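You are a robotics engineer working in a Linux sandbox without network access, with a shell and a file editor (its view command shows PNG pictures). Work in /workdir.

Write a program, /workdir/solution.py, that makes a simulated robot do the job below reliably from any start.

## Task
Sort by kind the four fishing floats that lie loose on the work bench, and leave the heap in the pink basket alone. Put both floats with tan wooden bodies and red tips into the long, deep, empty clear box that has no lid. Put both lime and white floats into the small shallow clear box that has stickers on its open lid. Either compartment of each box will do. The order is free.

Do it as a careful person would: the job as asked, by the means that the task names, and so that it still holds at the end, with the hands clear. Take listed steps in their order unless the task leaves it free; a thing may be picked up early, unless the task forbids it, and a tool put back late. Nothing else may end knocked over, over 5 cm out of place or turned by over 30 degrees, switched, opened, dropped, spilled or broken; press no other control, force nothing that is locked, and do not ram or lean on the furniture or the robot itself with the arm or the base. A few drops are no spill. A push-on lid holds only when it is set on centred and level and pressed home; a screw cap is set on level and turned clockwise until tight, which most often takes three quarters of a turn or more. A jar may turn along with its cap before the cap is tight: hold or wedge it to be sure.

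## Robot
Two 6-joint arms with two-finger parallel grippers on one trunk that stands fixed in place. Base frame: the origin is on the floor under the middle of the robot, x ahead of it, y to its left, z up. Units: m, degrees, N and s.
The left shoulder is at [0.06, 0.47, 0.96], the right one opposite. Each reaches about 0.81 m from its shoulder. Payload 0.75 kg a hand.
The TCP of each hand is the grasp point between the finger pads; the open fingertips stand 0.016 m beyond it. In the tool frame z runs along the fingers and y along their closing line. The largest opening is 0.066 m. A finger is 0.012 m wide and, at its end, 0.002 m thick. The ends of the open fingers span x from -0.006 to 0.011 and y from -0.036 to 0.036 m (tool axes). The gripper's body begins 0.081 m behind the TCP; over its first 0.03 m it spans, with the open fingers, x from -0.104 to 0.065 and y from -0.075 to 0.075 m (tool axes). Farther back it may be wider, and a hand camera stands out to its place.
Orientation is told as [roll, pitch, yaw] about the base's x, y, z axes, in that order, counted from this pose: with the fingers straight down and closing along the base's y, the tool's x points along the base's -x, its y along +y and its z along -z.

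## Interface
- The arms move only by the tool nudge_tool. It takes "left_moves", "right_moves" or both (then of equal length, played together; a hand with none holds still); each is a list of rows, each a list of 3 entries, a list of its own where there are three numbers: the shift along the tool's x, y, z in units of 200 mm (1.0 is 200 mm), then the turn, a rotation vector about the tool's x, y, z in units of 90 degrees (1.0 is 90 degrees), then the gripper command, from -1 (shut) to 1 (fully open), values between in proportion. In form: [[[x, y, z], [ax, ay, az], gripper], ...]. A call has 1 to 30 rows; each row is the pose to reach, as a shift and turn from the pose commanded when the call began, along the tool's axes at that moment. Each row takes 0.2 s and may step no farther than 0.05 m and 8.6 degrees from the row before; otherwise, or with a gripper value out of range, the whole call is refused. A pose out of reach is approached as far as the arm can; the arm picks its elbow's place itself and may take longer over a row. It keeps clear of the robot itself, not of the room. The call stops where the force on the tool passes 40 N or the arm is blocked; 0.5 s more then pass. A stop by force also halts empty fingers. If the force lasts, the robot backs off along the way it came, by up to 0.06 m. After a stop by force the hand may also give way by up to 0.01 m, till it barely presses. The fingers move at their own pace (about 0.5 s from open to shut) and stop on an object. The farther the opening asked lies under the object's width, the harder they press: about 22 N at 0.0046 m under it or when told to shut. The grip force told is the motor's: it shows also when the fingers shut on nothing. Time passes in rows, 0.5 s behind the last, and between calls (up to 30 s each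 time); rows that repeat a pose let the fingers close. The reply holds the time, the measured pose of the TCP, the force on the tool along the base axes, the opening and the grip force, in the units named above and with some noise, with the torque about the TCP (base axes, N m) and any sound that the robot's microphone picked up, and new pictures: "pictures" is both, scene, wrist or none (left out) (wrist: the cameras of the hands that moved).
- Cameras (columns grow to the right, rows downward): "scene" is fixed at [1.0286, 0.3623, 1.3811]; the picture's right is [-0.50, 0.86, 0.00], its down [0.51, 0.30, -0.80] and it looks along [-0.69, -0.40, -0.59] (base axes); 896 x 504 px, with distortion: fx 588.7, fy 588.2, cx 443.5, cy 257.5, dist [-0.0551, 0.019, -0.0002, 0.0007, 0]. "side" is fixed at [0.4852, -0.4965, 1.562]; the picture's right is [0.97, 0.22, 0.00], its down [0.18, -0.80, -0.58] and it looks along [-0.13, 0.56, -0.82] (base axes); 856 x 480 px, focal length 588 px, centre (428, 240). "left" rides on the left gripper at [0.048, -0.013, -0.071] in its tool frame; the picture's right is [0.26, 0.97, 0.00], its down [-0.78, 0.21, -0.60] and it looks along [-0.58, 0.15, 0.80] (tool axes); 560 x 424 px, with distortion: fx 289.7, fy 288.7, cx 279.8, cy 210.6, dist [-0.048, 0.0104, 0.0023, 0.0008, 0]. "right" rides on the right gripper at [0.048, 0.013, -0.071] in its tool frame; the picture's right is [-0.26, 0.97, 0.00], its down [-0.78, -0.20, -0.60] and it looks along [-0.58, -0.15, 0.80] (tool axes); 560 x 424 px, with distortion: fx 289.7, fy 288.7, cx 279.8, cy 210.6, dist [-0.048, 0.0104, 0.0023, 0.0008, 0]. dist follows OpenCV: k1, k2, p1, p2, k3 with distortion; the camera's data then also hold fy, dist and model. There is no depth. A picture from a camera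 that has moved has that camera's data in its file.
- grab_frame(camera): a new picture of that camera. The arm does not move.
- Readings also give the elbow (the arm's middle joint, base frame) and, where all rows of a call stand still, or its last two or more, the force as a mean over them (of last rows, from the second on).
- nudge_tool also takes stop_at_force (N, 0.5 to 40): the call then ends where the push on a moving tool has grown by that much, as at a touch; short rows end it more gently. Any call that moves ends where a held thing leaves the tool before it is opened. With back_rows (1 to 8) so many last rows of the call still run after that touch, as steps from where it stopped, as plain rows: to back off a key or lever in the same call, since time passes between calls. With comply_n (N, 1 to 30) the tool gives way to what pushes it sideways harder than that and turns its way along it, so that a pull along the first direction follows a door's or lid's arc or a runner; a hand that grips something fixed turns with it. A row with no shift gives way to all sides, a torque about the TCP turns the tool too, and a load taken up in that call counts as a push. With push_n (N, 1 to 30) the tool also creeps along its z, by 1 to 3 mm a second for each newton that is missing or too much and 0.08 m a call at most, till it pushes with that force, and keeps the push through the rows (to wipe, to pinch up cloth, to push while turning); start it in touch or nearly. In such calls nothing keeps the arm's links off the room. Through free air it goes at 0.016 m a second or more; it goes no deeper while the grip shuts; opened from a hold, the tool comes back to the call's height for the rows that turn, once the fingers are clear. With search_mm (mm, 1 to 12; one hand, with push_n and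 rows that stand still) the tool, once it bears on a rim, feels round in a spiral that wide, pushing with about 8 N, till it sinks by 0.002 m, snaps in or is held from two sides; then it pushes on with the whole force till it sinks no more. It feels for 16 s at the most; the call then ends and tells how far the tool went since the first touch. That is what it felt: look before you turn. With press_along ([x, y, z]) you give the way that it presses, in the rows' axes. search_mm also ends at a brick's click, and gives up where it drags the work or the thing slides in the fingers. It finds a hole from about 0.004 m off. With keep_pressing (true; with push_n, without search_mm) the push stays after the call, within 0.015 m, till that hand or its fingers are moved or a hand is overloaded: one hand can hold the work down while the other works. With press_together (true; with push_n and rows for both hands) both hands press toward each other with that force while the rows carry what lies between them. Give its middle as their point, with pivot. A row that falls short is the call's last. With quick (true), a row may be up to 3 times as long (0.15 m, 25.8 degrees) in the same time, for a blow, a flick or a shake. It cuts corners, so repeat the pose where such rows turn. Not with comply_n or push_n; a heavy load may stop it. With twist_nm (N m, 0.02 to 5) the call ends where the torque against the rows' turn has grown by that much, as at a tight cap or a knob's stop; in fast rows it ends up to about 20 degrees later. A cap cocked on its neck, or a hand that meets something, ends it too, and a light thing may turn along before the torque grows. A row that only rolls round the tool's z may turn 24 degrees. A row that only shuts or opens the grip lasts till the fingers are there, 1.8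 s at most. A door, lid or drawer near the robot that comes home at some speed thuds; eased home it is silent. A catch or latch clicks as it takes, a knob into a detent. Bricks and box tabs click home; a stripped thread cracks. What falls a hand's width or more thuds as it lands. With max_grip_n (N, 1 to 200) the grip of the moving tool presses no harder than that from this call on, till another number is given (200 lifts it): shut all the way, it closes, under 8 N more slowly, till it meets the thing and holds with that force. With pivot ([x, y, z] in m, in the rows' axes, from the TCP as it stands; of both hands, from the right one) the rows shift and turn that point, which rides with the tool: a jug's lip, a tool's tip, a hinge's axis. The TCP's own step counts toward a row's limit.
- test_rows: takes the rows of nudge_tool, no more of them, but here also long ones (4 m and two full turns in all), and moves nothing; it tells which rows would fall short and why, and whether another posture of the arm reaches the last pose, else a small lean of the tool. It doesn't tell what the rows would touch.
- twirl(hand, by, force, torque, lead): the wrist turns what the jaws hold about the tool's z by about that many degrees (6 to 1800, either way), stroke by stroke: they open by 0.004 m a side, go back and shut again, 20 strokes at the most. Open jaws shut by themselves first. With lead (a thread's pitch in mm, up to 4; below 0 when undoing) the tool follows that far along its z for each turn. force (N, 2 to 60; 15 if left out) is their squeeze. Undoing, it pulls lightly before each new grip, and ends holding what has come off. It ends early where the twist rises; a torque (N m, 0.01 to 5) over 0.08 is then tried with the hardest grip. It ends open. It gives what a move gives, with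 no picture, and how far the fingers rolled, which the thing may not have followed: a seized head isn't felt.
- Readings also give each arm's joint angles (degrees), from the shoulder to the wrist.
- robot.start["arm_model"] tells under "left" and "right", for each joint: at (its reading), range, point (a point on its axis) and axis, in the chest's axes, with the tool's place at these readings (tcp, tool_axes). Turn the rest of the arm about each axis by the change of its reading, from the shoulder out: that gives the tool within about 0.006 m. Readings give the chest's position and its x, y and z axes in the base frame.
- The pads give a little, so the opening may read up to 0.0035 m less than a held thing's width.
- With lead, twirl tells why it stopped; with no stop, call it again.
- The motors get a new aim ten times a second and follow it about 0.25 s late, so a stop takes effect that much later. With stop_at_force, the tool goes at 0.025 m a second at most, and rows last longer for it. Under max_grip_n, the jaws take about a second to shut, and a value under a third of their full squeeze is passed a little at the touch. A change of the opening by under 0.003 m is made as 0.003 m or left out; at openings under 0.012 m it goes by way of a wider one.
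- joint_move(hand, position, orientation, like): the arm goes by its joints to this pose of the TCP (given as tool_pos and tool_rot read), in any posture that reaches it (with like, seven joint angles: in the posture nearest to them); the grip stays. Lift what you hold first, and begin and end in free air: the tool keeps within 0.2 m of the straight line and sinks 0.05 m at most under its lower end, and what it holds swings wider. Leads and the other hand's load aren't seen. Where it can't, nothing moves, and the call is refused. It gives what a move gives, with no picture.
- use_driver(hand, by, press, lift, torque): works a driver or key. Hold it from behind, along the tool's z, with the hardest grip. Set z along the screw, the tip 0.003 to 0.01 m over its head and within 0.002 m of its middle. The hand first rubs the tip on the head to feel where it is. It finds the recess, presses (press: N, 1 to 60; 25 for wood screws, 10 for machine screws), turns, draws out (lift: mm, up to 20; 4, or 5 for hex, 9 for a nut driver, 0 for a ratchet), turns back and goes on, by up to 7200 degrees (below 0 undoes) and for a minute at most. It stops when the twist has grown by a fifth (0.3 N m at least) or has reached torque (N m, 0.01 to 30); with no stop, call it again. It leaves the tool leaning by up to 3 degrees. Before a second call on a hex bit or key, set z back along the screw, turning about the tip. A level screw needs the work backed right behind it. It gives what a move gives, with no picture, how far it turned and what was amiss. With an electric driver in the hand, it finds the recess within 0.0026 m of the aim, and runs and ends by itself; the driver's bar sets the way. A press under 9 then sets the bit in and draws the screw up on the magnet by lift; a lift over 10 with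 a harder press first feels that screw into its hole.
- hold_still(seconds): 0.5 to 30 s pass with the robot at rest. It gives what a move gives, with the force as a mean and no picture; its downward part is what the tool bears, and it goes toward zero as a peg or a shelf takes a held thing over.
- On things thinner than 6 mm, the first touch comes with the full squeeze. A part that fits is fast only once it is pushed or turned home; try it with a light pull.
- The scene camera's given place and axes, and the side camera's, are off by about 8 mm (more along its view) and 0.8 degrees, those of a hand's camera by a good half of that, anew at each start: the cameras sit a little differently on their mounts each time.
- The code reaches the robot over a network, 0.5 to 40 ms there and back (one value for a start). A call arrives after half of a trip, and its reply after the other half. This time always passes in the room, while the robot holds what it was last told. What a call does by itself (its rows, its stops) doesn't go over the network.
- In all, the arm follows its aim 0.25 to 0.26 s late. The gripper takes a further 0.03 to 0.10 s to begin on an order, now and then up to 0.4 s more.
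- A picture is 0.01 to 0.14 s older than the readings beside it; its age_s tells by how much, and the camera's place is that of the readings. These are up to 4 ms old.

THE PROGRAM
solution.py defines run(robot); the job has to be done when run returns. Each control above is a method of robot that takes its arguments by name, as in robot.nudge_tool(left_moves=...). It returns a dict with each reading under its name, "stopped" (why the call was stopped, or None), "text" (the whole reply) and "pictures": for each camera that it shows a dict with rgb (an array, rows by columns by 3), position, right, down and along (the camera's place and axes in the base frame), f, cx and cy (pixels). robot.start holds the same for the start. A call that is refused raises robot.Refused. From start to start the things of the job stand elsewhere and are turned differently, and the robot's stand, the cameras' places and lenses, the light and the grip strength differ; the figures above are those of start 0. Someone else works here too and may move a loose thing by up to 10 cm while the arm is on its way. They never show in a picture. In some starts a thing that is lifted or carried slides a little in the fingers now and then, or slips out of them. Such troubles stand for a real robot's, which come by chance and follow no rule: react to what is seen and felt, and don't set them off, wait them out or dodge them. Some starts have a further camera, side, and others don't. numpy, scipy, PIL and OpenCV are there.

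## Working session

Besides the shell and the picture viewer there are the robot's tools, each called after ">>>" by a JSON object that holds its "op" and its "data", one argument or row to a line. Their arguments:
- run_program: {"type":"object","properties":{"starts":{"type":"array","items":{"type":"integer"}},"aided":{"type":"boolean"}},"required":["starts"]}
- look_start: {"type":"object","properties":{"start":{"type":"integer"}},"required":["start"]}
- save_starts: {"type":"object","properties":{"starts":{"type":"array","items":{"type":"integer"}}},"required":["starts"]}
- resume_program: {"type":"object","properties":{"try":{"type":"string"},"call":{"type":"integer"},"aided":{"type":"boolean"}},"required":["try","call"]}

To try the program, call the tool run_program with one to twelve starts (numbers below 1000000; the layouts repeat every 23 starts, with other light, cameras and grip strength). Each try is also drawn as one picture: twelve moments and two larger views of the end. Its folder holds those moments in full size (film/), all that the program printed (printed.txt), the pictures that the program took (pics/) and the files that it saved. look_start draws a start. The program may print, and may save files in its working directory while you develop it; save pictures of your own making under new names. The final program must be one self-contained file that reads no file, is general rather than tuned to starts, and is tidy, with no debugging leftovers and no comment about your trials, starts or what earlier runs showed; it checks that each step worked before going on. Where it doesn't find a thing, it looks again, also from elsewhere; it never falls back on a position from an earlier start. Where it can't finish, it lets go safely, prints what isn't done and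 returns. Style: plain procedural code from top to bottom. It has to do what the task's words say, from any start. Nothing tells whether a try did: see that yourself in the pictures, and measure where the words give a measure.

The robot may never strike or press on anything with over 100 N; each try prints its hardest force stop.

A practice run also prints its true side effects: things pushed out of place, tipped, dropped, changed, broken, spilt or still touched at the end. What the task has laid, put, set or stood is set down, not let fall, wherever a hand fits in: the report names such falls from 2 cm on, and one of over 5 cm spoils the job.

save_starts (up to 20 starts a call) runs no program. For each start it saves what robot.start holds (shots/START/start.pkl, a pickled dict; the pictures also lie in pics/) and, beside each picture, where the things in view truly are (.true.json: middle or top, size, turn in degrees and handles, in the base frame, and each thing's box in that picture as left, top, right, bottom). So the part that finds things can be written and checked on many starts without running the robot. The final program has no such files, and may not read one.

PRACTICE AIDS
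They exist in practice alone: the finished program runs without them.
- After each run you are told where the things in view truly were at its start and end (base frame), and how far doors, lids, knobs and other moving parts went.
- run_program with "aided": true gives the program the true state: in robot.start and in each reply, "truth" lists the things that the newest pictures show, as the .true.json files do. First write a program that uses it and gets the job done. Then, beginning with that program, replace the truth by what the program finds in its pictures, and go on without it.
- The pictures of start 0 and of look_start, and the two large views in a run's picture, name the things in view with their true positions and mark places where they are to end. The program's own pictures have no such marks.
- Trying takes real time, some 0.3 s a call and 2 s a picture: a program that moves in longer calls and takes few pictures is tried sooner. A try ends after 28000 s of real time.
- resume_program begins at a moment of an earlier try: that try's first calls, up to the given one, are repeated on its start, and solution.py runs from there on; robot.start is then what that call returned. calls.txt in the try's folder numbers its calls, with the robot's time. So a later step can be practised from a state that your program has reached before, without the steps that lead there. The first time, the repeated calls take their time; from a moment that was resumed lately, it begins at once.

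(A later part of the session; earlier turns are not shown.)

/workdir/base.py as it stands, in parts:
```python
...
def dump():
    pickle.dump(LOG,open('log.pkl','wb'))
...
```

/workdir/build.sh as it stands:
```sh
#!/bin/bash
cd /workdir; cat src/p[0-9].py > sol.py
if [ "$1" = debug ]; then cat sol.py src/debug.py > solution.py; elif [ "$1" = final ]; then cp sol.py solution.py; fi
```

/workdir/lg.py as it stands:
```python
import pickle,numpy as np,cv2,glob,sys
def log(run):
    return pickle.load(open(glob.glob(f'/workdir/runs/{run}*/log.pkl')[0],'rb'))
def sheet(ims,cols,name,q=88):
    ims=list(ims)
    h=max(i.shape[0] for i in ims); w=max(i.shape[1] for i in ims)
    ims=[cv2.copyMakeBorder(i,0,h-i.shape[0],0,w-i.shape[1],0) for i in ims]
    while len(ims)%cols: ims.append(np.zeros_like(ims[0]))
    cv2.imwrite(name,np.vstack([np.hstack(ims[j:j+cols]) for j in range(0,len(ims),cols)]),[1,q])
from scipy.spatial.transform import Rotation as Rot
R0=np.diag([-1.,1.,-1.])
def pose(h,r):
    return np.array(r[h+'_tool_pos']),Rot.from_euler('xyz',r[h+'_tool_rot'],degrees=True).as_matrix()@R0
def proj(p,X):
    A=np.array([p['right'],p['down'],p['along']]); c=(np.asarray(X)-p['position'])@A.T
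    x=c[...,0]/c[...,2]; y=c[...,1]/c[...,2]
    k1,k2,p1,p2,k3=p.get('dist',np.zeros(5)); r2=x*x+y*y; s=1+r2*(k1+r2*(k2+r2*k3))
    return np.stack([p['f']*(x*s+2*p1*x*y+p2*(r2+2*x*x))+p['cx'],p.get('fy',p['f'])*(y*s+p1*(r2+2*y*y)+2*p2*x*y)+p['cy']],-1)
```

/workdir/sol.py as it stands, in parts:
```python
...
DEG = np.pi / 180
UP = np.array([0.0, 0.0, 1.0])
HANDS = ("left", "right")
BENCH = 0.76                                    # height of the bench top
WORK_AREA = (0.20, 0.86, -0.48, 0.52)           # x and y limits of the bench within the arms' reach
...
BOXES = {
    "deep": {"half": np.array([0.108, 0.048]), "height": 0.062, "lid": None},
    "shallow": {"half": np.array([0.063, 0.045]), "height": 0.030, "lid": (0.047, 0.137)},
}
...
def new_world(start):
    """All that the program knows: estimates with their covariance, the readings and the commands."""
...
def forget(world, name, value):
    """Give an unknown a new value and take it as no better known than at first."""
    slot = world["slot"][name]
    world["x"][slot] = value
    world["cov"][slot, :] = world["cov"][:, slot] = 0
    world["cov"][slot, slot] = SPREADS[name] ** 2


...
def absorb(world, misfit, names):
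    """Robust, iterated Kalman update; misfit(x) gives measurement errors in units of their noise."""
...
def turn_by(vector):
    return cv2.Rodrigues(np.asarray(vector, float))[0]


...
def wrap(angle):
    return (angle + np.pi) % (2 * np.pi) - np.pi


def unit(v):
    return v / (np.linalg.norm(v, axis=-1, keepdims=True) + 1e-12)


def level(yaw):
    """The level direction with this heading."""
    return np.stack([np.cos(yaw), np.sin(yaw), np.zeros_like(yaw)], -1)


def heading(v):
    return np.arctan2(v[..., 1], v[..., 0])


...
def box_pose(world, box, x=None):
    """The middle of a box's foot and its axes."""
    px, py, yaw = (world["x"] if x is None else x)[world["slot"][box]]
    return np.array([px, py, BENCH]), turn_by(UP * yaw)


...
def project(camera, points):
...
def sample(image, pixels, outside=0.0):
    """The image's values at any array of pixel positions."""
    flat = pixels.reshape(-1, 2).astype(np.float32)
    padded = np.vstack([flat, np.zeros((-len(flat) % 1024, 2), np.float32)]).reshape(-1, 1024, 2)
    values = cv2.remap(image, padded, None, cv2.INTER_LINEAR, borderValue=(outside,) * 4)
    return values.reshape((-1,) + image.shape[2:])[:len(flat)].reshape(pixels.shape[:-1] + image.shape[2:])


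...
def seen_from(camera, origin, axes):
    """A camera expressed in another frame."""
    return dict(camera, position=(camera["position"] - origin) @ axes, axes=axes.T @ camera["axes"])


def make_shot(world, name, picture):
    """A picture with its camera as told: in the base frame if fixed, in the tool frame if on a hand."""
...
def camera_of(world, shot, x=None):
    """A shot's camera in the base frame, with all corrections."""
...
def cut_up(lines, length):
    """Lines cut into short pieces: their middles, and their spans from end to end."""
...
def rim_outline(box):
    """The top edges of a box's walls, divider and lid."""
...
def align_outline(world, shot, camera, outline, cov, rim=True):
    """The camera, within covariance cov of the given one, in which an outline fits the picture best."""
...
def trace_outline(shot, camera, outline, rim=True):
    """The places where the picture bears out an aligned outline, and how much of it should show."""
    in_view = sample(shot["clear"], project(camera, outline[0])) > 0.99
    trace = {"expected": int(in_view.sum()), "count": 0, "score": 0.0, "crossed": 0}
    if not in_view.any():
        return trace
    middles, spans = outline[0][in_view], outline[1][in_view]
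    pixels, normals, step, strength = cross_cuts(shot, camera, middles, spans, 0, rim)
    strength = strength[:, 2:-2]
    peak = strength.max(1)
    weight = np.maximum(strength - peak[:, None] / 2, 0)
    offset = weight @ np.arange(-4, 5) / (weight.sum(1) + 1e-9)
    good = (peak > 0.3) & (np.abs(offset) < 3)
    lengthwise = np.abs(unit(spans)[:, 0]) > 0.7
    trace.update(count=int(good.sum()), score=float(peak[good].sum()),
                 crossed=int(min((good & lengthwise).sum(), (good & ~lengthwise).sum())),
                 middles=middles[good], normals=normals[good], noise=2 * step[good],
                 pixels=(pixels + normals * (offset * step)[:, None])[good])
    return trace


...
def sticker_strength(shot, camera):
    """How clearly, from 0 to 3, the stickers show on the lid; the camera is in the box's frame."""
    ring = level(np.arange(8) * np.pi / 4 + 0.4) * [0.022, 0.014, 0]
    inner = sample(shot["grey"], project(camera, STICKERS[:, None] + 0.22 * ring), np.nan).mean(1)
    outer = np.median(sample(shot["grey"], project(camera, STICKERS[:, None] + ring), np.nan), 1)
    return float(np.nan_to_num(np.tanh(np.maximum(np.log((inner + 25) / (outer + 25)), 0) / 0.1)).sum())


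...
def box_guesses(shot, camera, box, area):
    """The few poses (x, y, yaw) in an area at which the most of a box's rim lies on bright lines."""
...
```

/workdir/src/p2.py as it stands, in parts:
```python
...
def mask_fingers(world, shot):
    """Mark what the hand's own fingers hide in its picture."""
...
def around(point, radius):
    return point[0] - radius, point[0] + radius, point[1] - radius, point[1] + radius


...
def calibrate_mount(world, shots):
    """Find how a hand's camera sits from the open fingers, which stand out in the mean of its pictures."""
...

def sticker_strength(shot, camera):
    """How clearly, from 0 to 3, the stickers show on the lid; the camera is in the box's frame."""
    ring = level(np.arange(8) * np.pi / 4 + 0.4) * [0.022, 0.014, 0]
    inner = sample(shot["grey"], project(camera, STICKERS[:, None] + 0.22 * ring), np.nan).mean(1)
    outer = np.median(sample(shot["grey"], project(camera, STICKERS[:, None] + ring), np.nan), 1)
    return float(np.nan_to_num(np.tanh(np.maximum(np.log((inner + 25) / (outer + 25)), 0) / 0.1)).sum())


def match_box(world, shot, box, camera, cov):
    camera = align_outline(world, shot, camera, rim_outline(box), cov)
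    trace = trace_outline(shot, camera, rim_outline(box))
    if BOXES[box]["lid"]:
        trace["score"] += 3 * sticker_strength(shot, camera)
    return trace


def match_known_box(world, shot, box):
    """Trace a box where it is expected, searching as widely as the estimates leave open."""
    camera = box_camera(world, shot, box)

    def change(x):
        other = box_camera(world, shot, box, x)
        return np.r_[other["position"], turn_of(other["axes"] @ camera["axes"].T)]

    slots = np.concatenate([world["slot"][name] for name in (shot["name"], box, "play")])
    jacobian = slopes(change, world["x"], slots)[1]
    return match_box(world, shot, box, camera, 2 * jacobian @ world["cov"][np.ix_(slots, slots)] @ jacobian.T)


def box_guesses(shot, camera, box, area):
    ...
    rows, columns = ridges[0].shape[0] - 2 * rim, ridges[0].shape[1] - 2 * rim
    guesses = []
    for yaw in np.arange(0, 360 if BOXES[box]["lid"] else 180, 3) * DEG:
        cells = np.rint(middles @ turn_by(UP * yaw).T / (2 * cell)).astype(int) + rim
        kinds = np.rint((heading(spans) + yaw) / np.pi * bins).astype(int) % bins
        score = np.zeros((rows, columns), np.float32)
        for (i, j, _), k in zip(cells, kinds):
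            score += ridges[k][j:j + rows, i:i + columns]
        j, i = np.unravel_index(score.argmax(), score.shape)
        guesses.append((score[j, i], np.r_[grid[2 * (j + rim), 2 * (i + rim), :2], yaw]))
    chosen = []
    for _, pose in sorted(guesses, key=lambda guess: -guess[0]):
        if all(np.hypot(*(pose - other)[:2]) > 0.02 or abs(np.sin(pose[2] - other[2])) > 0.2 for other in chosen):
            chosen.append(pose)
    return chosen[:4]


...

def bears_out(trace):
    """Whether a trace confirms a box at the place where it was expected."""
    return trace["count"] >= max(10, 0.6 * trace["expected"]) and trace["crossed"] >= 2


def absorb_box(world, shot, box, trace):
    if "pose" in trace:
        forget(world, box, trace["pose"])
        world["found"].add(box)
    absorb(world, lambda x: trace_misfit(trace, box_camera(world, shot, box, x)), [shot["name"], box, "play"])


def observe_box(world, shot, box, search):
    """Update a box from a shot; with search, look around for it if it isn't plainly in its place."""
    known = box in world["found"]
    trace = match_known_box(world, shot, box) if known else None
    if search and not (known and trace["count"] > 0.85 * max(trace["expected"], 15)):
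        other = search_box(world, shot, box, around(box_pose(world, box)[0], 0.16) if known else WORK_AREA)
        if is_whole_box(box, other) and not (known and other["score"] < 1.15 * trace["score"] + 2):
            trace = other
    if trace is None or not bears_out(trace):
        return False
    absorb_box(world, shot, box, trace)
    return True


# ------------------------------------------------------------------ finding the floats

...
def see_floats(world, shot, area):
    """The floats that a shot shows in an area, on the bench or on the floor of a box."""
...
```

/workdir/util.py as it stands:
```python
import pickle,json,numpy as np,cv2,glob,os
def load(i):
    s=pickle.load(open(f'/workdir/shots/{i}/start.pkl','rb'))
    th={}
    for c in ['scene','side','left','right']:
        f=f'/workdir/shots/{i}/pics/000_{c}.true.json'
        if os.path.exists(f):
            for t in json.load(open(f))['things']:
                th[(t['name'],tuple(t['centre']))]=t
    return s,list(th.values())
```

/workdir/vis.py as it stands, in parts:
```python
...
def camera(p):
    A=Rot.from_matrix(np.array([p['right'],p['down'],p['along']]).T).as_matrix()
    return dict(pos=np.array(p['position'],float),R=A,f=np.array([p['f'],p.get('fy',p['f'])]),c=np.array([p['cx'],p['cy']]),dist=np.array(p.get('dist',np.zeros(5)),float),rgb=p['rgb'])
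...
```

View /workdir/start0/pics/000_scene.png

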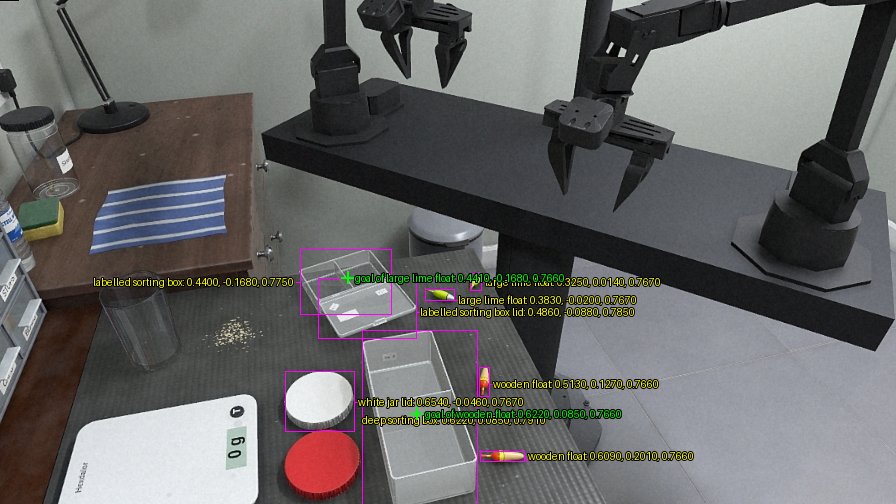

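```bash
cd /workdir && cat base.py; cat kin.py; cat solution.py | head -120; ls runs runs/004_start0; python3 -c "
from util import load
s,th=load(0)
print(s.keys())
for t in th: print(t)
print(s['arm_model']['left'])
"
```

```text
import numpy as np, pickle, time
from scipy.spatial.transform import Rotation as Rot
R0=np.diag([-1.,1.,-1.])
LOG=[]
ST={}
def keep(name,args,r):
    d={k:v for k,v in r.items() if k!='pictures'}
    d['pictures']=r.get('pictures') or {}
    LOG.append((name,args,d))
    if 'left_tool_pos' in r: ST['r']=r
    return r
def dump():
    pickle.dump(LOG,open('log.pkl','wb'))
def pose(h,r=None):
    r=r or ST['r']
    return np.array(r[h+'_tool_pos']),Rot.from_euler('xyz',r[h+'_tool_rot'],degrees=True).as_matrix()@R0
def orient(yaw,lean=0,toward=0):
    ax=np.array([np.sin(np.radians(toward)),-np.cos(np.radians(toward)),0])
    return Rot.from_rotvec(ax*np.radians(lean)).as_matrix()@Rot.from_euler('z',yaw,degrees=True).as_matrix()@R0
def move(robot,h,p,R,g,step=0.03,pics=None,hold=1,**kw):
    p0,Ra=pose(h)
    d=Ra.T@(np.array(p)-p0); w=Rot.from_matrix(Ra.T@R).as_rotvec()
    n=max(1,int(np.ceil(max(np.linalg.norm(d)/step,np.degrees(np.linalg.norm(w))/7))))
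    n=min(n,30-hold)
    rows=[[list(d*k/n/0.2),list(np.degrees(w)*k/n/90),g] for k in range(1,n+1)]
    rows+=[rows[-1]]*hold
    a={h+'_moves':rows,**kw}
    if pics: a['pictures']=pics
    r=keep('nudge',dict(h=h,p=np.array(p),R=R,g=g),robot.nudge_tool(**a))
    p1,R1=pose(h)
    print('%s t=%.1f err'%(h,r['t']),np.round((p1-p)*1000,1),np.round(np.degrees(Rot.from_matrix(R1@R.T).as_rotvec()),1),'F',r[h+'_contact_force'],'w',r[h+'_width'],r[h+'_grasp_force'],r['stopped'],'q',r[h+'_joint angles'])
    return r
CMD={}
def euler(R): return [float(v) for v in Rot.from_matrix(R@R0).as_euler('xyz',degrees=True)]
def jmove(robot,h,p,R):
    r=keep('jmove',dict(h=h,p=np.array(p),R=R),robot.joint_move(hand=h,position=[float(v) for v in p],orientation=euler(R),like=ST['r'][h+'_joint angles']))
    CMD[h]=(np.array(p,float),R); show(h,r); return r
def show(h,r):
    p,R=CMD[h]; p1,R1=pose(h)
    print('%s t=%.1f'%(h,r['t']),np.round(p,3),'err',np.round((p1-p)*1000,1),np.round(np.degrees(Rot.from_matrix(R1@R.T).as_rotvec()),1),'F',r[h+'_contact_force'],'w',r[h+'_width'],r[h+'_grasp_force'],r['stopped'])
def cmove(robot,h,p,R,g,step=0.03,pics=None,hold=1,**kw):
    p0,Ra=CMD[h]
    d=Ra.T@(np.array(p)-p0); w=Rot.from_matrix(Ra.T@R).as_rotvec()
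    n=max(1,int(np.ceil(max(np.linalg.norm(d)/step,np.degrees(np.linalg.norm(w))/7))))
    n=min(n,30-hold)
    rows=[[list(d*k/n/0.2),list(np.degrees(w)*k/n/90),g] for k in range(1,n+1)]
    rows+=[rows[-1]]*hold
    a={h+'_moves':rows,**kw}
    if pics: a['pictures']=pics
    r=keep('nudge',dict(h=h,p=np.array(p),R=R,g=g),robot.nudge_tool(**a))
    CMD[h]=(np.array(p,float),R); show(h,r); return r
import numpy as np
from scipy.spatial.transform import Rotation as Rot
IDX=[0,1,3,4,5,6]
def chain(m,q,chest=np.array([0,0,0.96])):
    R=np.eye(3); t=chest.copy(); pts=[];axs=[]
    for i,a in zip(IDX,q):
        p=np.array(m['point'][i]); ax=np.array(m['axis'][i]); ax=ax/np.linalg.norm(ax)
        pts.append(R@p+t); axs.append(R@ax)
        Q=Rot.from_rotvec(ax*np.radians(a-m['at'][i])).as_matrix()
        t=R@(p-Q@p)+t; R=R@Q
    tcp=R@np.array(m['tcp'])+t; Rt=R@Rot.from_matrix(np.array(m['tool_axes']).T).as_matrix()
    pts=np.array(pts);axs=np.array(axs)
    J=np.vstack([np.cross(axs,tcp-pts).T,axs.T])
    return tcp,Rt,J,pts,axs
def diff(p,R,p0,R0): return np.r_[p-p0,Rot.from_matrix(R@R0.T).as_rotvec()]
def ik(m,p,R,q):
    q=np.array(q,float)
    for _ in range(20):
        p0,R0,J,_,_=chain(m,q); e=diff(p,R,p0,R0); q+=np.degrees(np.linalg.solve(J.T@J+1e-6*np.eye(6),J.T@e))
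    return q
import numpy as np, pickle, time
from scipy.spatial.transform import Rotation as Rot
R0=np.diag([-1.,1.,-1.])
LOG=[]
ST={}
def keep(name,args,r):
    d={k:v for k,v in r.items() if k!='pictures'}
    d['pictures']=r.get('pictures') or {}
    LOG.append((name,args,d))
    if 'left_tool_pos' in r: ST['r']=r
    return r
def dump():
    pickle.dump(LOG,open('log.pkl','wb'))
def pose(h,r=None):
    r=r or ST['r']
    return np.array(r[h+'_tool_pos']),Rot.from_euler('xyz',r[h+'_tool_rot'],degrees=True).as_matrix()@R0
def orient(yaw,lean=0,toward=0):
    ax=np.array([np.sin(np.radians(toward)),-np.cos(np.radians(toward)),0])
    return Rot.from_rotvec(ax*np.radians(lean)).as_matrix()@Rot.from_euler('z',yaw,degrees=True).as_matrix()@R0
def move(robot,h,p,R,g,step=0.03,pics=None,hold=1,**kw):
    p0,Ra=pose(h)
    d=Ra.T@(np.array(p)-p0); w=Rot.from_matrix(Ra.T@R).as_rotvec()
    n=max(1,int(np.ceil(max(np.linalg.norm(d)/step,np.degrees(np.linalg.norm(w))/7))))
    n=min(n,30-hold)
    rows=[[list(d*k/n/0.2),list(np.degrees(w)*k/n/90),g] for k in range(1,n+1)]
    rows+=[rows[-1]]*hold
    a={h+'_moves':rows,**kw}
    if pics: a['pictures']=pics
    r=keep('nudge',dict(h=h,p=np.array(p),R=R,g=g),robot.nudge_tool(**a))
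    p1,R1=pose(h)
    print('%s t=%.1f err'%(h,r['t']),np.round((p1-p)*1000,1),np.round(np.degrees(Rot.from_matrix(R1@R.T).as_rotvec()),1),'F',r[h+'_contact_force'],'w',r[h+'_width'],r[h+'_grasp_force'],r['stopped'],'q',r[h+'_joint angles'])
    return r
CMD={}
def euler(R): return [float(v) for v in Rot.from_matrix(R@R0).as_euler('xyz',degrees=True)]
def jmove(robot,h,p,R):
    r=keep('jmove',dict(h=h,p=np.array(p),R=R),robot.joint_move(hand=h,position=[float(v) for v in p],orientation=euler(R),like=ST['r'][h+'_joint angles']))
    CMD[h]=(np.array(p,float),R); show(h,r); return r
def show(h,r):
    p,R=CMD[h]; p1,R1=pose(h)
    print('%s t=%.1f'%(h,r['t']),np.round(p,3),'err',np.round((p1-p)*1000,1),np.round(np.degrees(Rot.from_matrix(R1@R.T).as_rotvec()),1),'F',r[h+'_contact_force'],'w',r[h+'_width'],r[h+'_grasp_force'],r['stopped'])
def cmove(robot,h,p,R,g,step=0.03,pics=None,hold=1,**kw):
    p0,Ra=CMD[h]
    d=Ra.T@(np.array(p)-p0); w=Rot.from_matrix(Ra.T@R).as_rotvec()
    n=max(1,int(np.ceil(max(np.linalg.norm(d)/step,np.degrees(np.linalg.norm(w))/7))))
    n=min(n,30-hold)
    rows=[[list(d*k/n/0.2),list(np.degrees(w)*k/n/90),g] for k in range(1,n+1)]
    rows+=[rows[-1]]*hold
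    a={h+'_moves':rows,**kw}
    if pics: a['pictures']=pics
    r=keep('nudge',dict(h=h,p=np.array(p),R=R,g=g),robot.nudge_tool(**a))
    CMD[h]=(np.array(p,float),R); show(h,r); return r
def run(robot):
    keep('start',None,robot.start)
    L='left'; Rr='right'
    jmove(robot,L,[0.45,0.35,1.05],orient(-10))
    cam=robot.start['pictures']['scene']['position']
    c=np.array([0.66,0.42,1.06]); v=(c-cam)/np.linalg.norm(c-cam)
    z=np.array([1.,0,-1]); z-=v*(z@v); z/=np.linalg.norm(z)
    x=v; y=np.cross(z,x)
    Rb=np.stack([x,y,z],1)
    for a in (0,45,90,135,-45,-90):
        R=Rb@Rot.from_euler('z',a,degrees=True).as_matrix()
        if a==-45: cmove(robot,L,c+z*0.05,Rb,1)
        for g in (1,-0.6):
            cmove(robot,L,c+z*0.05,R,g,pics='scene',hold=3)
    cmove(robot,L,c+z*0.05,Rb,1)
    jmove(robot,L,[0.45,0.15,0.95],orient(-35))
    rng=np.random.default_rng(0)
    for k in range(22):
        p=np.array([rng.uniform(.38,.56),rng.uniform(0.0,.25),rng.uniform(.88,.98)])
        d=p[:2]-[.06,.47]; az=np.degrees(np.arctan2(d[1],d[0])); rr=np.linalg.norm(d)
        lean=max(0,np.degrees(np.arcsin(np.clip((rr-0.55)/0.2,0,1))))+rng.uniform(0,8)
        cmove(robot,L,p,orient(az+rng.uniform(-80,80),lean,az),1,pics='wrist')
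    jmove(robot,L,[0.4,0.4,1.0],orient(0))
    jmove(robot,Rr,[0.4,-0.12,0.98],orient(40))
    for k in range(22):
        p=np.array([rng.uniform(.33,.5),rng.uniform(-0.2,.03),rng.uniform(.86,.98)])
        d=p[:2]-[.06,-.47]; az=np.degrees(np.arctan2(d[1],d[0])); rr=np.linalg.norm(d)
        lean=max(0,np.degrees(np.arcsin(np.clip((rr-0.55)/0.2,0,1))))+rng.uniform(0,8)
        cmove(robot,Rr,p,orient(az+rng.uniform(-80,80),lean,az),1,pics='wrist')
    # small steps and a touch on the bench
    R=orient(50); p=np.array([0.33,-0.09,0.84])
    cmove(robot,Rr,p+[0,0,.06],R,0)
    for dz in (0,-.005,-.01,-.005,0,.005,.01,.015,.02,.01,0,-.01,-.02,-.03,-.04,-.05,-.055,-.06,-.065,-.07,-.075,-.08,-.085,-.09,-.07,-.05,0):
        cmove(robot,Rr,p+[0,0,dz],R,0)
    dump()
runs:
003_start0
004_start0

runs/004_start0:
calls.txt
film
film.png
log.pkl
pics
printed.txt
solution.py
dict_keys(['stopped', 'text', 't', 'left_tool_pos', 'left_tool_rot', 'left_contact_force', 'left_torque', 'left_width', 'left_grasp_force', 'left_joint angles', 'left_elbow', 'right_tool_pos', 'right_tool_rot', 'right_contact_force', 'right_torque', 'right_width', 'right_grasp_force', 'right_joint angles', 'right_elbow', 'chest position', 'chest axes', 'pictures', 'arm_model'])
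{'name': 'wooden float', 'centre': [0.609, 0.201, 0.766], 'size': [0.054, 0.012, 0.012], 'yaw': -57.0, 'tilt': 4, 'foot_top_z': [0.758, 0.774], 'box': [535, 213, 548, 222]}
{'name': 'deep sorting box', 'centre': [0.622, 0.085, 0.791], 'size': [0.216, 0.096, 0.062], 'yaw': -135.0, 'tilt': 0, 'foot_top_z': [0.76, 0.822], 'box': [400, 201, 480, 289]}
{'name': 'wooden float', 'centre': [0.513, 0.127, 0.766], 'size': [0.054, 0.012, 0.012], 'yaw': 22.0, 'tilt': 4, 'foot_top_z': [0.758, 0.774]}
{'name': 'large lime float', 'centre': [0.383, -0.02, 0.767], 'size': [0.051, 0.013, 0.013], 'yaw': -83.0, 'tilt': 4, 'foot_top_z': [0.758, 0.775], 'box': [367, 116, 393, 134]}
{'name': 'labelled sorting box', 'centre': [0.44, -0.168, 0.775], 'size': [0.126, 0.09, 0.03], 'yaw': -30.0, 'tilt': 0, 'foot_top_z': [0.76, 0.79], 'box': [258, 146, 334, 236]}
{'name': 'large lime float', 'centre': [0.325, 0.014, 0.767], 'size': [0.051, 0.013, 0.013], 'yaw': 9.0, 'tilt': 4, 'foot_top_z': [0.758, 0.775], 'box': [397, 50, 413, 91]}
{'name': 'labelled sorting box lid', 'centre': [0.486, -0.088, 0.785], 'handles': [[0.509, -0.048, 0.788]], 'moves': 'turns', 'axis': [-0.87, 0.5, 0.0], 'pivot': [0.463, -0.128, 0.79], 'now': 179.4, 'shut_open': [0.0, 182.0], 'box': [314, 164, 398, 245]}
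{'name': 'white jar lid', 'centre': [0.654, -0.046, 0.767], 'size': [0.089, 0.088, 0.015], 'yaw': -135.0, 'tilt': 0, 'foot_top_z': [0.76, 0.775], 'box': [367, 249, 419, 289]}
{'at': [41.06, 9.77, 0.0, 87.44, -0.02, 83.43, 40.94], 'range': [[-175.0, 175.0], [-104.0, 70.0], [0.0, 0.0], [2.0, 178.0], [-175.0, 175.0], [-105.0, 126.0], [-175.0, 175.0]], 'point': [[0.06, 0.47, -0.048], [0.06, 0.47, 0.0], [0.06, 0.47, 0.0], [0.1427, 0.398, 0.2855], [0.2923, 0.2677, 0.2604], [0.3671, 0.2025, 0.2479], [0.3662, 0.2033, 0.1431]], 'axis': [[0.0, 0.0, -1.0], [0.6569, 0.754, 0.0], [0.0, 0.0, 0.0], [0.6569, 0.754, 0.0], [-0.748, 0.6517, 0.1256], [0.6569, 0.754, 0.0003], [0.0082, -0.0076, 0.9999]], 'slides': [False, False, False, False, False, False, False], 'tcp': [0.3655, 0.204, 0.0481], 'tool_axes': [[-1.0, 0.0013, 0.0074], [0.0013, 1.0, 0.0076], [-0.0074, 0.0076, -0.9999]]}
```

```bash
cd /workdir && python3 -c "
from util import load
from lg import sheet
import cv2
ims=[]
for i in (0,3,15,29):
    s,th=load(i)
    for c in ('scene','side'):
        ims.append(s['pictures'][c]['rgb'][...,::-1].copy())
sheet(ims,2,'v/four.jpg')
names=set()
for i in range(40):
    s,th=load(i)
    for t in th: names.add(t['name'])
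print(names)
"
```

```text
{'mobile phone', 'large lime float', 'wooden float', 'white jar lid', 'test glass', 'labelled sorting box', 'scale tare button', 'red jar lid', 'deep sorting box', 'labelled sorting box lid'}
```

View /workdir/v/four.jpg

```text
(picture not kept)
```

```bash
cd /workdir && cat > t6.py <<'EOF'
import sys,time,pickle
from util import load
from sol import *
NAMES={'deep':'deep sorting box','shallow':'labelled sorting box'}
def haze(shot,camera,box):
    x,y=BOXES[box]["half"]; h=BOXES[box]["height"]
    corners=[(a,b,c) for a in(-x,x) for b in(-y,y) for c in (0,h)]
    if BOXES[box]["lid"]: corners+=[(a,BOXES[box]["lid"][1],h) for a in(-x,x)]
    hull=cv2.convexHull(project(camera,np.array(corners)).astype(np.float32))[:,0]
    mm=camera["focal"][0]/np.linalg.norm(camera["position"])/1000
    middles,spans=cut_up(list(zip(hull,np.roll(hull,-1,0))),10*mm)
    out=unit(spans[:,::-1]*[1,-1])
    steps=np.array([4,6,8])[:,None,None]*mm*out
    inner,outer=(sample(shot["grey"],middles+s*steps,np.nan).mean(0) for s in(-1,1))
    return float(np.nan_to_num(np.tanh(np.log((inner+25)/(outer+25))/0.12)).mean())
res=[]
for i in range(int(sys.argv[1]),int(sys.argv[2])):
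    s,th=load(i)
    for c in('scene','side'):
        w=new_world(s); shot=make_shot(w,c,s['pictures'][c]); camera=camera_of(w,shot)
        for b in BOXES:
            t=[t for t in th if t['name']==NAMES[b]][0]
            for pose in box_guesses(shot,camera,b,WORK_AREA):
                local = seen_from(camera, np.r_[pose[:2], BENCH], turn_by(UP * pose[2]))
                swing = np.r_[np.cross(UP, local["position"]), UP] * 2 * DEG
                cov = np.diag(np.r_[0.003, 0.003, 0.004, [0.2 * DEG] * 3] ** 2) + np.outer(swing, swing)
                cam=align_outline(w,shot,local,rim_outline(b),cov)
                tr=trace_outline(shot,cam,rim_outline(b))
                A=camera['axes']@cam['axes'].T; o=camera['position']-A@cam['position']
                p=np.r_[o[:2],heading(A[:,0])]
                e=p-np.r_[t['centre'][:2],t['yaw']*DEG]; ey=wrap(e[2]) if b=='shallow' else wrap(2*e[2])/2
                res.append(dict(i=i,c=c,b=b,ok=np.hypot(*e[:2])<.04 and abs(ey)<.1,score=tr['score'],count=tr['count'],exp=tr['expected'],st=sticker_strength(shot,cam) if b=='shallow' else 0,hz=haze(shot,cam,b),e=np.hypot(*e[:2]),ey=ey))
pickle.dump(res,open('cand%s.pkl'%sys.argv[1],'wb'))
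EOF
./build.sh; export OMP_NUM_THREADS=1; (python3 t6.py 0 20 & python3 t6.py 20 40; wait); python3 -c "
import pickle,numpy as np,collections
R=pickle.load(open('cand0.pkl','rb'))+pickle.load(open('cand20.pkl','rb'))
G=collections.defaultdict(list)
for r in R: G[(r['b'],r['i'],r['c'])].append(r)
for W in (0,15,30,50):
  for b in ('deep','shallow'):
    m=[]
    for k,v in G.items():
        if k[0]!=b: continue
        f=lambda r:r['score']+3*r['st']+W*r['hz']
        t=max([f(r) for r in v if r['ok']],default=0); x=max([f(r) for r in v if not r['ok']],default=0)
        m.append((round(t-x,1),k[1],k[2],round(t),round(x)))
    m.sort(); print(W,b,m[:7])
for b in ('deep','shallow'):
  print(b,np.percentile([r['hz'] for r in R if r['b']==b and r['ok']],[0,5,50]),np.percentile([r['hz'] for r in R if r['b']==b and not r['ok']],[50,95,100]))
"
```

```text
0 deep [(-46.9, 15, 'scene', 0, 47), (-41.3, 3, 'side', 0, 41), (-0.6, 29, 'side', 38, 38), (3.0, 31, 'scene', 46, 43), (3.4, 26, 'scene', 52, 49), (4.4, 4, 'scene', 39, 34), (5.2, 34, 'side', 41, 36)]
0 shallow [(-46.7, 31, 'scene', 0, 47), (2.6, 32, 'side', 51, 48), (4.0, 5, 'side', 73, 69), (5.9, 22, 'scene', 69, 63), (7.4, 11, 'side', 70, 62), (7.5, 18, 'side', 69, 61), (8.1, 1, 'scene', 61, 53)]
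15 deep [(-51.1, 15, 'scene', 0, 51), (-38.6, 3, 'side', 0, 39), (5.7, 29, 'side', 49, 44), (9.5, 31, 'scene', 58, 48), (13.3, 26, 'scene', 62, 49), (14.2, 22, 'side', 51, 37), (16.1, 20, 'side', 54, 38)]
15 shallow [(-47.9, 31, 'scene', 0, 48), (7.3, 32, 'side', 64, 56), (9.9, 11, 'side', 82, 72), (10.8, 15, 'side', 81, 70), (11.5, 5, 'side', 88, 76), (11.6, 18, 'side', 80, 68), (11.6, 27, 'scene', 75, 63)]
30 deep [(-55.3, 15, 'scene', 0, 55), (-38.5, 3, 'side', 0, 39), (12.1, 29, 'side', 61, 49), (16.1, 31, 'scene', 69, 53), (19.8, 20, 'side', 66, 46), (20.4, 22, 'side', 64, 43), (22.8, 32, 'scene', 79, 56)]
30 shallow [(-49.0, 31, 'scene', 0, 49), (10.4, 15, 'side', 92, 81), (12.0, 32, 'side', 77, 65), (12.5, 11, 'side', 94, 81), (13.6, 22, 'side', 93, 79), (14.4, 21, 'scene', 85, 70), (14.4, 35, 'side', 82, 68)]
50 deep [(-60.9, 15, 'scene', 0, 61), (-45.1, 3, 'side', 0, 45), (20.6, 29, 'side', 77, 57), (24.8, 20, 'side', 81, 57), (24.8, 31, 'scene', 85, 60), (28.6, 22, 'side', 80, 51), (31.5, 2, 'side', 90, 59)]
50 shallow [(-50.6, 31, 'scene', 0, 51), (9.8, 15, 'side', 107, 97), (15.3, 22, 'side', 109, 94), (15.7, 5, 'scene', 98, 82), (15.9, 11, 'side', 110, 94), (16.5, 35, 'side', 93, 76), (17.5, 9, 'side', 100, 83)]
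deep [0.47902787 0.60693993 0.87958413] [0.15146509 0.46953353 0.62872225]
shallow [0.52702034 0.59282559 0.88120919] [0.13982545 0.71000528 0.82401013]
```

```bash
cd /workdir && python3 - <<'EOF'
import re
s=open('src/p2.py').read()
old=s[s.index("def match_box(world"):s.index("def match_known_box")]
new='''def haze_strength(shot, camera, box):
    """How much paler, from -1 to 1, a box's silhouette is inside than outside."""
    (x, y), height, lid = (BOXES[box][key] for key in ("half", "height", "lid"))
    corners = [(a, b, c) for a in (-x, x) for b in (-y, y) for c in (0, height)]
    corners += [(a, lid[1], height) for a in (-x, x)] if lid else []
    hull = cv2.convexHull(project(camera, np.array(corners)).astype(np.float32))[:, 0]
    millimetre = camera["focal"][0] / np.linalg.norm(camera["position"]) / 1000
    middles, spans = cut_up(list(zip(hull, np.roll(hull, -1, 0))), 10 * millimetre)
    steps = np.array([4, 6, 8])[:, None, None] * millimetre * unit(spans[:, ::-1] * [1, -1])
    inner, outer = (sample(shot["grey"], middles + side * steps, np.nan).mean(0) for side in (-1, 1))
    paler = np.tanh(np.log((inner + 25) / (outer + 25)) / 0.12) * sample(shot["clear"], middles)
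    return float(np.nan_to_num(paler).mean())


def extra_score(shot, camera, box):
    """What speaks for a box besides its rim."""
    return 30 * haze_strength(shot, camera, box) + (3 * sticker_strength(shot, camera) if BOXES[box]["lid"] else 0)


def match_box(world, shot, box, camera, cov):
    """Align a box's rim near where the camera, given in the box's frame, would show it."""
    camera = align_outline(world, shot, camera, rim_outline(box), cov)
    trace = trace_outline(shot, camera, rim_outline(box))
    trace["score"] = (trace["score"] + extra_score(shot, camera, box)) / (len(rim_outline(box)[0]) + 30)
    return dict(trace, camera=camera)


'''
s=s.replace(old,new)
old=s[s.index("        j, i = np.unravel_index(score.argmax(), score.shape)"):s.index("def bears_out")]
new='''        peaks = np.argwhere((score == cv2.dilate(score, np.ones((15, 15)))) & (score > 0.5 * score.max()))
        for j, i in sorted(peaks, key=lambda peak: -score[tuple(peak)])[:4]:
            guesses.append((score[j, i], np.r_[grid[2 * (j + rim), 2 * (i + rim), :2], yaw]))
    guesses = [(score + extra_score(shot, camera_in(camera, pose), box), pose)
               for score, pose in sorted(guesses, key=lambda guess: -guess[0])[:120]]
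    chosen = []
    for _, pose in sorted(guesses, key=lambda guess: -guess[0]):
        if all(np.hypot(*(pose - other)[:2]) > 0.02 or abs(np.sin(pose[2] - other[2])) > 0.1 for other in chosen):
            chosen.append(pose)
    return chosen[:4]


def search_box(world, shot, box, area):
    """The best trace of a box anywhere in an area, with the box's pose."""
    camera = camera_of(world, shot)
    best = {"score": 0.0, "count": 0, "expected": 0}
    for pose in box_guesses(shot, camera, box, area):
        local = camera_in(camera, pose)
        swing = np.r_[np.cross(UP, local["position"]), UP] * 2 * DEG
        cov = np.diag(np.r_[0.003, 0.003, 0.005, [0.25 * DEG] * 3] ** 2) + np.outer(swing, swing)
        trace = match_box(world, shot, box, local, cov)
        axes = camera["axes"] @ trace["camera"]["axes"].T
        trace["pose"] = np.r_[(camera["position"] - axes @ trace["camera"]["position"])[:2], heading(axes[:, 0])]
        best = max(best, trace, key=lambda t: t["score"])
    return best


def is_whole_box(trace):
    """Whether a trace is good enough to tell by itself where a box stands."""
    return trace["score"] > 0.55 and bears_out(trace)


'''
s=s.replace(old,new)
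s=s.replace('''def sticker_strength''','''def camera_in(camera, pose):
    """A camera in the frame of a box that stands at pose (x, y, yaw)."""
    return seen_from(camera, np.r_[pose[:2], BENCH], turn_by(UP * pose[2]))


def sticker_strength''')
open('src/p2.py','w').write(s)
EOF
cat > t6.py <<'EOF'
import sys,time,pickle
from util import load
from sol import *
NAMES={'deep':'deep sorting box','shallow':'labelled sorting box'}
res=[]
for i in range(int(sys.argv[1]),int(sys.argv[2])):
    s,th=load(i)
    for c in('scene','side'):
        w=new_world(s); shot=make_shot(w,c,s['pictures'][c]); camera=camera_of(w,shot)
        for b in BOXES:
            t=[t for t in th if t['name']==NAMES[b]][0]; t0=time.time()
            for pose in box_guesses(shot,camera,b,WORK_AREA):
                local = camera_in(camera, pose)
                swing = np.r_[np.cross(UP, local["position"]), UP] * 2 * DEG
                cov = np.diag(np.r_[0.003, 0.003, 0.005, [0.25 * DEG] * 3] ** 2) + np.outer(swing, swing)
                tr=match_box(w,shot,b,local,cov); cam=tr['camera']
                A=camera['axes']@cam['axes'].T; o=camera['position']-A@cam['position']
                p=np.r_[o[:2],heading(A[:,0])]
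                e=p-np.r_[t['centre'][:2],t['yaw']*DEG]; ey=wrap(e[2]) if b=='shallow' else wrap(2*e[2])/2
                res.append(dict(i=i,c=c,b=b,ok=np.hypot(*e[:2])<.04 and abs(ey)<.1,score=tr['score'],count=tr['count'],exp=tr['expected'],e=np.hypot(*e[:2]),ey=ey,t=time.time()-t0))
pickle.dump(res,open('cand%s.pkl'%sys.argv[1],'wb'))
EOF
cat > t6b.py <<'EOF'
import pickle,numpy as np,collections
R=pickle.load(open('cand0.pkl','rb'))+pickle.load(open('cand20.pkl','rb'))
G=collections.defaultdict(list)
for r in R: G[(r['b'],r['i'],r['c'])].append(r)
for b in ('deep','shallow'):
    m=[]
    for k,v in G.items():
        if k[0]!=b: continue
        f=lambda r:r['score']
        t=max([f(r) for r in v if r['ok']],default=0); x=max([f(r) for r in v if not r['ok']],default=0)
        m.append((round(t-x,2),k[1],k[2],round(t,2),round(x,2)))
    m.sort(); print(b,m[:7]); print(' true',sorted((x[3],x[1],x[2]) for x in m)[:8]); print(' false',sorted(x[4] for x in m)[-8:])
    print(' frac',sorted(round(max(v,key=f)['count']/max(v,key=f)['exp'],2) for k,v in G.items() if k[0]==b)[:8])
print(max(r['t'] for r in R))
EOF
./build.sh; export OMP_NUM_THREADS=1; (python3 t6.py 0 20 & python3 t6.py 20 40; wait); python3 t6b.py
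```

```text
deep [(0.17, 29, 'side', 0.7, 0.53), (0.18, 31, 'scene', 0.76, 0.58), (0.22, 15, 'scene', 0.8, 0.58), (0.22, 22, 'side', 0.7, 0.48), (0.23, 20, 'scene', 0.88, 0.65), (0.25, 12, 'scene', 0.77, 0.53), (0.25, 33, 'scene', 0.81, 0.55)]
 true [(0.68, 4, 'scene'), (0.68, 16, 'side'), (0.7, 22, 'side'), (0.7, 29, 'side'), (0.71, 6, 'scene'), (0.71, 8, 'side'), (0.72, 20, 'side'), (0.72, 34, 'side')]
 false [0.6, 0.61, 0.61, 0.62, 0.62, 0.63, 0.65, 0.65]
 frac [0.73, 0.76, 0.81, 0.81, 0.85, 0.87, 0.87, 0.87]
shallow [(0.13, 9, 'side', 0.84, 0.71), (0.13, 23, 'side', 0.86, 0.73), (0.14, 7, 'side', 0.91, 0.76), (0.14, 15, 'side', 0.9, 0.76), (0.14, 21, 'scene', 0.82, 0.68), (0.15, 4, 'side', 0.86, 0.71), (0.15, 6, 'side', 0.9, 0.75)]
 true [(0.73, 2, 'scene'), (0.75, 24, 'scene'), (0.79, 19, 'scene'), (0.79, 29, 'side'), (0.8, 32, 'side'), (0.8, 34, 'side'), (0.8, 35, 'side'), (0.81, 11, 'scene')]
 false [0.79, 0.8, 0.8, 0.8, 0.81, 0.81, 0.82, 0.83]
 frac [0.65, 0.69, 0.71, 0.72, 0.75, 0.75, 0.77, 0.79]
1.8341631889343262
```

```bash
cd /workdir && python3 - <<'EOF'
s=open('src/p2.py').read()
old=s[s.index("def observe_box"):s.index("# ------------------------------------------------------------------ finding the floats")]
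new='''def observe_box(world, shot, box):
    """Update a box from a shot, looking around for it if it isn't plainly in its place."""
    trace = match_known_box(world, shot, box)
    if trace["expected"] < 15:
        return False
    if trace["count"] < 0.85 * trace["expected"]:
        other = search_box(world, shot, box, around(box_pose(world, box)[0], 0.16))
        if is_whole_box(other) and other["score"] > trace["score"] + 0.08:
            trace = other
    if not bears_out(trace):
        return False
    absorb_box(world, shot, box, trace)
    return True


'''
s=s.replace(old,new)
open('src/p2.py','w').write(s)
EOF
cat > t7.py <<'EOF'
import sys,time
from lg import log
from util import load
from sol import *
L=log('004'); s=L[0][2]; w=new_world(s)
_,th=load(0)
for n,a,r in L:
    if r.get('stopped'): print(r['stopped']); print(r['text'][:600])
shots=[make_shot(w,c,s['pictures'][c]) for c in w['fixed'][:1]]
for b in BOXES:
    tr=search_box(w,shots[0],b,WORK_AREA); absorb_box(w,shots[0],b,tr); print(b,tr['score'],w['x'][w['slot'][b]]/[1,1,DEG])
for hand in HANDS:
    S=[]
    for n,a,r in L[1:]:
        if hand in r['pictures'] and a['h']==hand:
            w['reading']=r; S.append(make_shot(w,hand,r['pictures'][hand]))
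    print(hand,len(S),calibrate_mount(w,S[:3]),(w['x'][w['slot'][hand]][6:]/np.r_[[1e-3]*3,[DEG]*3]).round(2))
    for sh in S[:8]:
        forget(w,'play',0); mask_fingers(w,sh); out=''
        for b in BOXES:
            t0=time.time(); tr=match_known_box(w,sh,b)
            ok=observe_box(w,sh,b)
            out+=' %s %d/%d %.2f %s %.1fs |'%(b[0],tr['count'],tr['expected'],tr['score'],ok,time.time()-t0)
        F=see_floats(w,sh,WORK_AREA)
        for f in F:
            t=min([t for t in th if 'float' in t['name']],key=lambda t:np.linalg.norm(f['centre']-t['centre']))
            c=np.array(t['centre'])-(0.004*level(t['yaw']*DEG) if 'lime' in t['name'] else 0)
            out+=' %s%.2f %s'%(f['kind'][0],f['likeness'],((f['centre']-c)[:2]*1000).round(0))
        print(out,(w['x'][w['slot'][hand]][:6]/DEG).round(1))
for b in BOXES: print(b,w['x'][w['slot'][b]]/[1,1,DEG])
print((np.sqrt(np.diag(w['cov']))[:12]/np.r_[[DEG]*6,[1e-3]*3,[DEG]*3]).round(2))
EOF
./build.sh; OMP_NUM_THREADS=1 python3 t7.py
```

```text
stopped in row 2 (right hand): the force on the tool passed its limit at 46 N (the readings are from after the stop); the commanded pose is now the measured one
t: 167.1
left_tool_pos: [0.3998, 0.3993, 0.9901]
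left_tool_rot: [0.5, 2.0, 0.0]
left_contact_force: [-6.7, 1.5, -4.0]
left_torque: [-0.04, -0.38, 0.02]
left_width: 0.0656
left_grasp_force: 0.1
left_joint angles: [11.8, 0.6, 0.0, 102.8, -0.1, 78.7, 11.8]
left_elbow: [0.1209, 0.457, 1.2592]
right_tool_pos: [0.3292, -0.0901, 0.7752]
right_tool_rot: [-0.1, 0.4, 49.1]
right_contact_force: [-4.0, -5.6, 1.9]
right_torque: [0.23, -0.27, -0.09]
right_width: 0.0332
right_grasp_force: 0.1
right_joint angles: [54.7, 37.8, 0.0, 90.3, -0.1, 52.3, 5.7]
right_elbow: [0.194, -0.281, 1.1601]
right joints allow 
deep 0.9409130086069522 [ 0.63470867  0.09065978 44.91404199]
shallow 1.009886189869472 [  0.45033506  -0.16695575 -29.58740276]
left 22 True [-2.83  0.39 -0.89  0.13 -0.16 -0.21]
 d 59/59 0.85 True 0.2s | s 12/12 0.16 False 0.1s | w0.90 [19. -2.] [ 0.6  0.3  0.1 -2.  -6.6 -1.1]
 d 37/38 0.51 True 0.2s | s 0/0 0.00 False 0.0s | w0.91 [20.  2.] w0.92 [21.  2.] [ 0.4 -0.   0.1 -1.6 -5.7 -2.1]
 d 29/32 0.33 True 0.2s | s 0/0 0.00 False 0.0s | [ 0.3 -0.   0.2 -1.4 -5.9 -2.3]
 d 42/52 0.57 True 0.8s | s 18/20 0.27 True 0.2s | w0.91 [20.  1.] [ 0.2  0.2 -0.3 -1.2 -5.7 -2.4]
 d 8/11 0.22 False 0.2s | s 45/51 0.65 True 0.2s | l0.96 [20.  0.] w0.88 [19. -0.] w0.89 [20. -1.] [ 0.2  0.2 -0.4 -1.  -5.6 -2.5]
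 d 24/24 0.39 True 0.2s | s 0/0 0.00 False 0.0s | w0.90 [21.  1.] w0.88 [22.  1.] [ 0.3  0.3 -0.5 -1.1 -5.5 -2.4]
 d 31/37 0.54 True 0.8s | s 7/7 0.11 False 0.1s | w0.88 [22. -0.] w0.90 [22. -1.] [ 0.3  0.4 -0.5 -1.1 -5.6 -2.4]
 d 37/44 0.57 True 0.8s | s 43/52 0.60 True 0.9s | l0.97 [21.  2.] w0.91 [21.  1.] w0.91 [21.  0.] l0.74 [21.  6.] [ 0.3  0.3 -0.5 -1.  -5.6 -2.4]
right 22 True [-4.94 -4.64  2.11  0.15  0.02 -0.09]
 d 62/62 0.81 True 0.2s | s 67/75 0.90 True 0.2s | l0.92 [12. -8.] w0.81 [13. -8.] [-2.1  0.4 -1.   1.7  1.7  4.2]
 d 15/18 0.21 True 0.9s | s 18/19 0.29 True 0.2s | l0.94 [11. -4.] w0.78 [12. -6.] [-2.4  0.3 -0.9  2.3  1.9  3.7]
 d 23/25 0.32 True 0.2s | s 61/69 0.86 True 0.2s | l0.92 [11. -6.] [-2.5  0.3 -0.9  2.5  2.   3.6]
 d 56/62 0.74 True 0.2s | s 25/26 0.35 True 0.2s | l0.94 [11. -6.] l0.83 [11. -5.] w0.79 [12. -7.] w0.90 [14. -8.] [-2.7  0.2 -0.8  2.7  2.   3.3]
 d 28/32 0.41 True 0.2s | s 68/70 0.90 True 0.2s | l0.93 [ 9. -6.] [-2.7  0.1 -0.7  2.8  2.1  3.4]
 d 59/62 0.77 True 0.2s | s 39/42 0.48 True 0.1s | l0.95 [10. -6.] w0.82 [11. -7.] w0.89 [14. -9.] [-2.7  0.1 -0.7  2.9  2.1  3.4]
 d 58/62 0.84 True 0.2s | s 64/66 0.84 True 0.2s | l0.93 [ 8. -6.] w0.84 [11. -7.] w0.89 [13. -9.] [-2.7 -0.  -0.4  2.8  2.   3.5]
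 d 62/62 0.88 True 0.2s | s 59/71 0.79 True 1.0s | w0.80 [10. -9.] [-2.6 -0.1 -0.4  2.8  2.   3.7]
deep [ 0.63257748  0.07476314 43.83654037]
shallow [  0.44470569  -0.17568287 -30.94578581]
[0.17 0.32 0.54 0.26 0.39 0.39 0.26 0.39 0.37 0.2  0.2  0.17]
```

```bash
cd /workdir && cat > t8.py <<'EOF'
import sys,time
from lg import log
from util import load
from sol import *
import sol
L=log('004'); s=L[0][2]
_,th=load(0)
for mode in ('free','true'):
  w=new_world(s)
  shots=[make_shot(w,c,s['pictures'][c]) for c in w['fixed'][:1]]
  for b in BOXES:
    tr=search_box(w,shots[0],b,WORK_AREA); absorb_box(w,shots[0],b,tr)
    if mode=='true':
        T={'deep':[.622,.085,45*DEG],'shallow':[.44,-.168,-30*DEG]}[b]
        absorb(w,lambda x:(x[w['slot'][b]]-T)/[.0005,.0005,.5*DEG],[b])
  print(mode,(w['x'][w['slot']['scene']]/np.r_[[1e-3]*3,[DEG]*3]).round(1))
  for hand in HANDS:
    S=[]
    for n,a,r in L[1:]:
        if hand in r['pictures'] and a['h']==hand:
            w['reading']=r; S.append(make_shot(w,hand,r['pictures'][hand]))
    calibrate_mount(w,S[:3]); P=[];E=[]
    for sh in S:
        forget(w,'play',0); mask_fingers(w,sh); out=''
        for b in BOXES: observe_box(w,sh,b)
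        P.append(w['x'][w['slot']['play']]/np.r_[[1e-3]*3,[DEG]*3])
        for f in see_floats(w,sh,WORK_AREA):
            t=min([t for t in th if 'float' in t['name']],key=lambda t:np.linalg.norm(f['centre']-t['centre']))
            c=np.array(t['centre'])-(0.004*level(t['yaw']*DEG) if 'lime' in t['name'] else 0)
            E.append((f['centre']-c)[:2]*1000)
    print(hand,(w['x'][w['slot'][hand]]/np.r_[[DEG]*6,[1e-3]*3,[DEG]*3]).round(1),'play rms',np.sqrt((np.array(P)**2).mean(0)).round(2),'float err',np.mean(E[-15:],0).round(1),np.std(E[-15:],0).round(1))
  for b in BOXES: print(b,w['x'][w['slot'][b]]/[1,1,DEG])
EOF
OMP_NUM_THREADS=1 python3 t8.py; cat runs/004_start0/calls.txt | head -5
```

```text
free [ 0.1  0.2 -2.9 -0.4  0.2 -0. ]
left [ 0.3  0.2 -0.1 -0.8 -5.7 -2.4 -2.1  0.4 -0.6  0.1 -0.8 -0.2] play rms [0.47 0.58 0.49 0.1  0.1  0.08] float err [19.9  0.1] [0.9 1. ]
right [-2.6 -0.4  0.2  2.9  1.8  3.8 -5.2 -4.5  2.   0.2  0.2 -0.1] play rms [0.3  0.48 0.37 0.08 0.1  0.05] float err [ 9.4 -8.2] [2.3 1.7]
deep [ 0.63118465  0.07337649 43.68292896]
shallow [  0.44274005  -0.17646131 -31.15483059]
true [-11.6  -5.1  -2.   -0.1   0.2   0. ]
left [ 1.5 -2.2  3.4 -0.8 -5.8 -1.7 -1.7  0.1 -0.4 -0.1 -1.1 -0.3] play rms [0.69 0.77 0.64 0.23 0.26 0.1 ] float err [1.  0.1] [1.  1.2]
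right [-1.7 -0.1 -0.3  2.9  2.   3.8 -5.2 -4.5  2.   0.2  0.3 -0.1] play rms [0.21 0.47 0.42 0.08 0.07 0.06] float err [1.3 0.3] [1.1 0.8]
deep [ 0.62342651  0.08427056 44.65905006]
shallow [  0.43896797  -0.1686215  -30.2267048 ]
1 1.3 s joint_move
2 4.2 s nudge_tool
3 5.9 s nudge_tool
4 8.5 s nudge_tool
5 10.1 s nudge_tool
```

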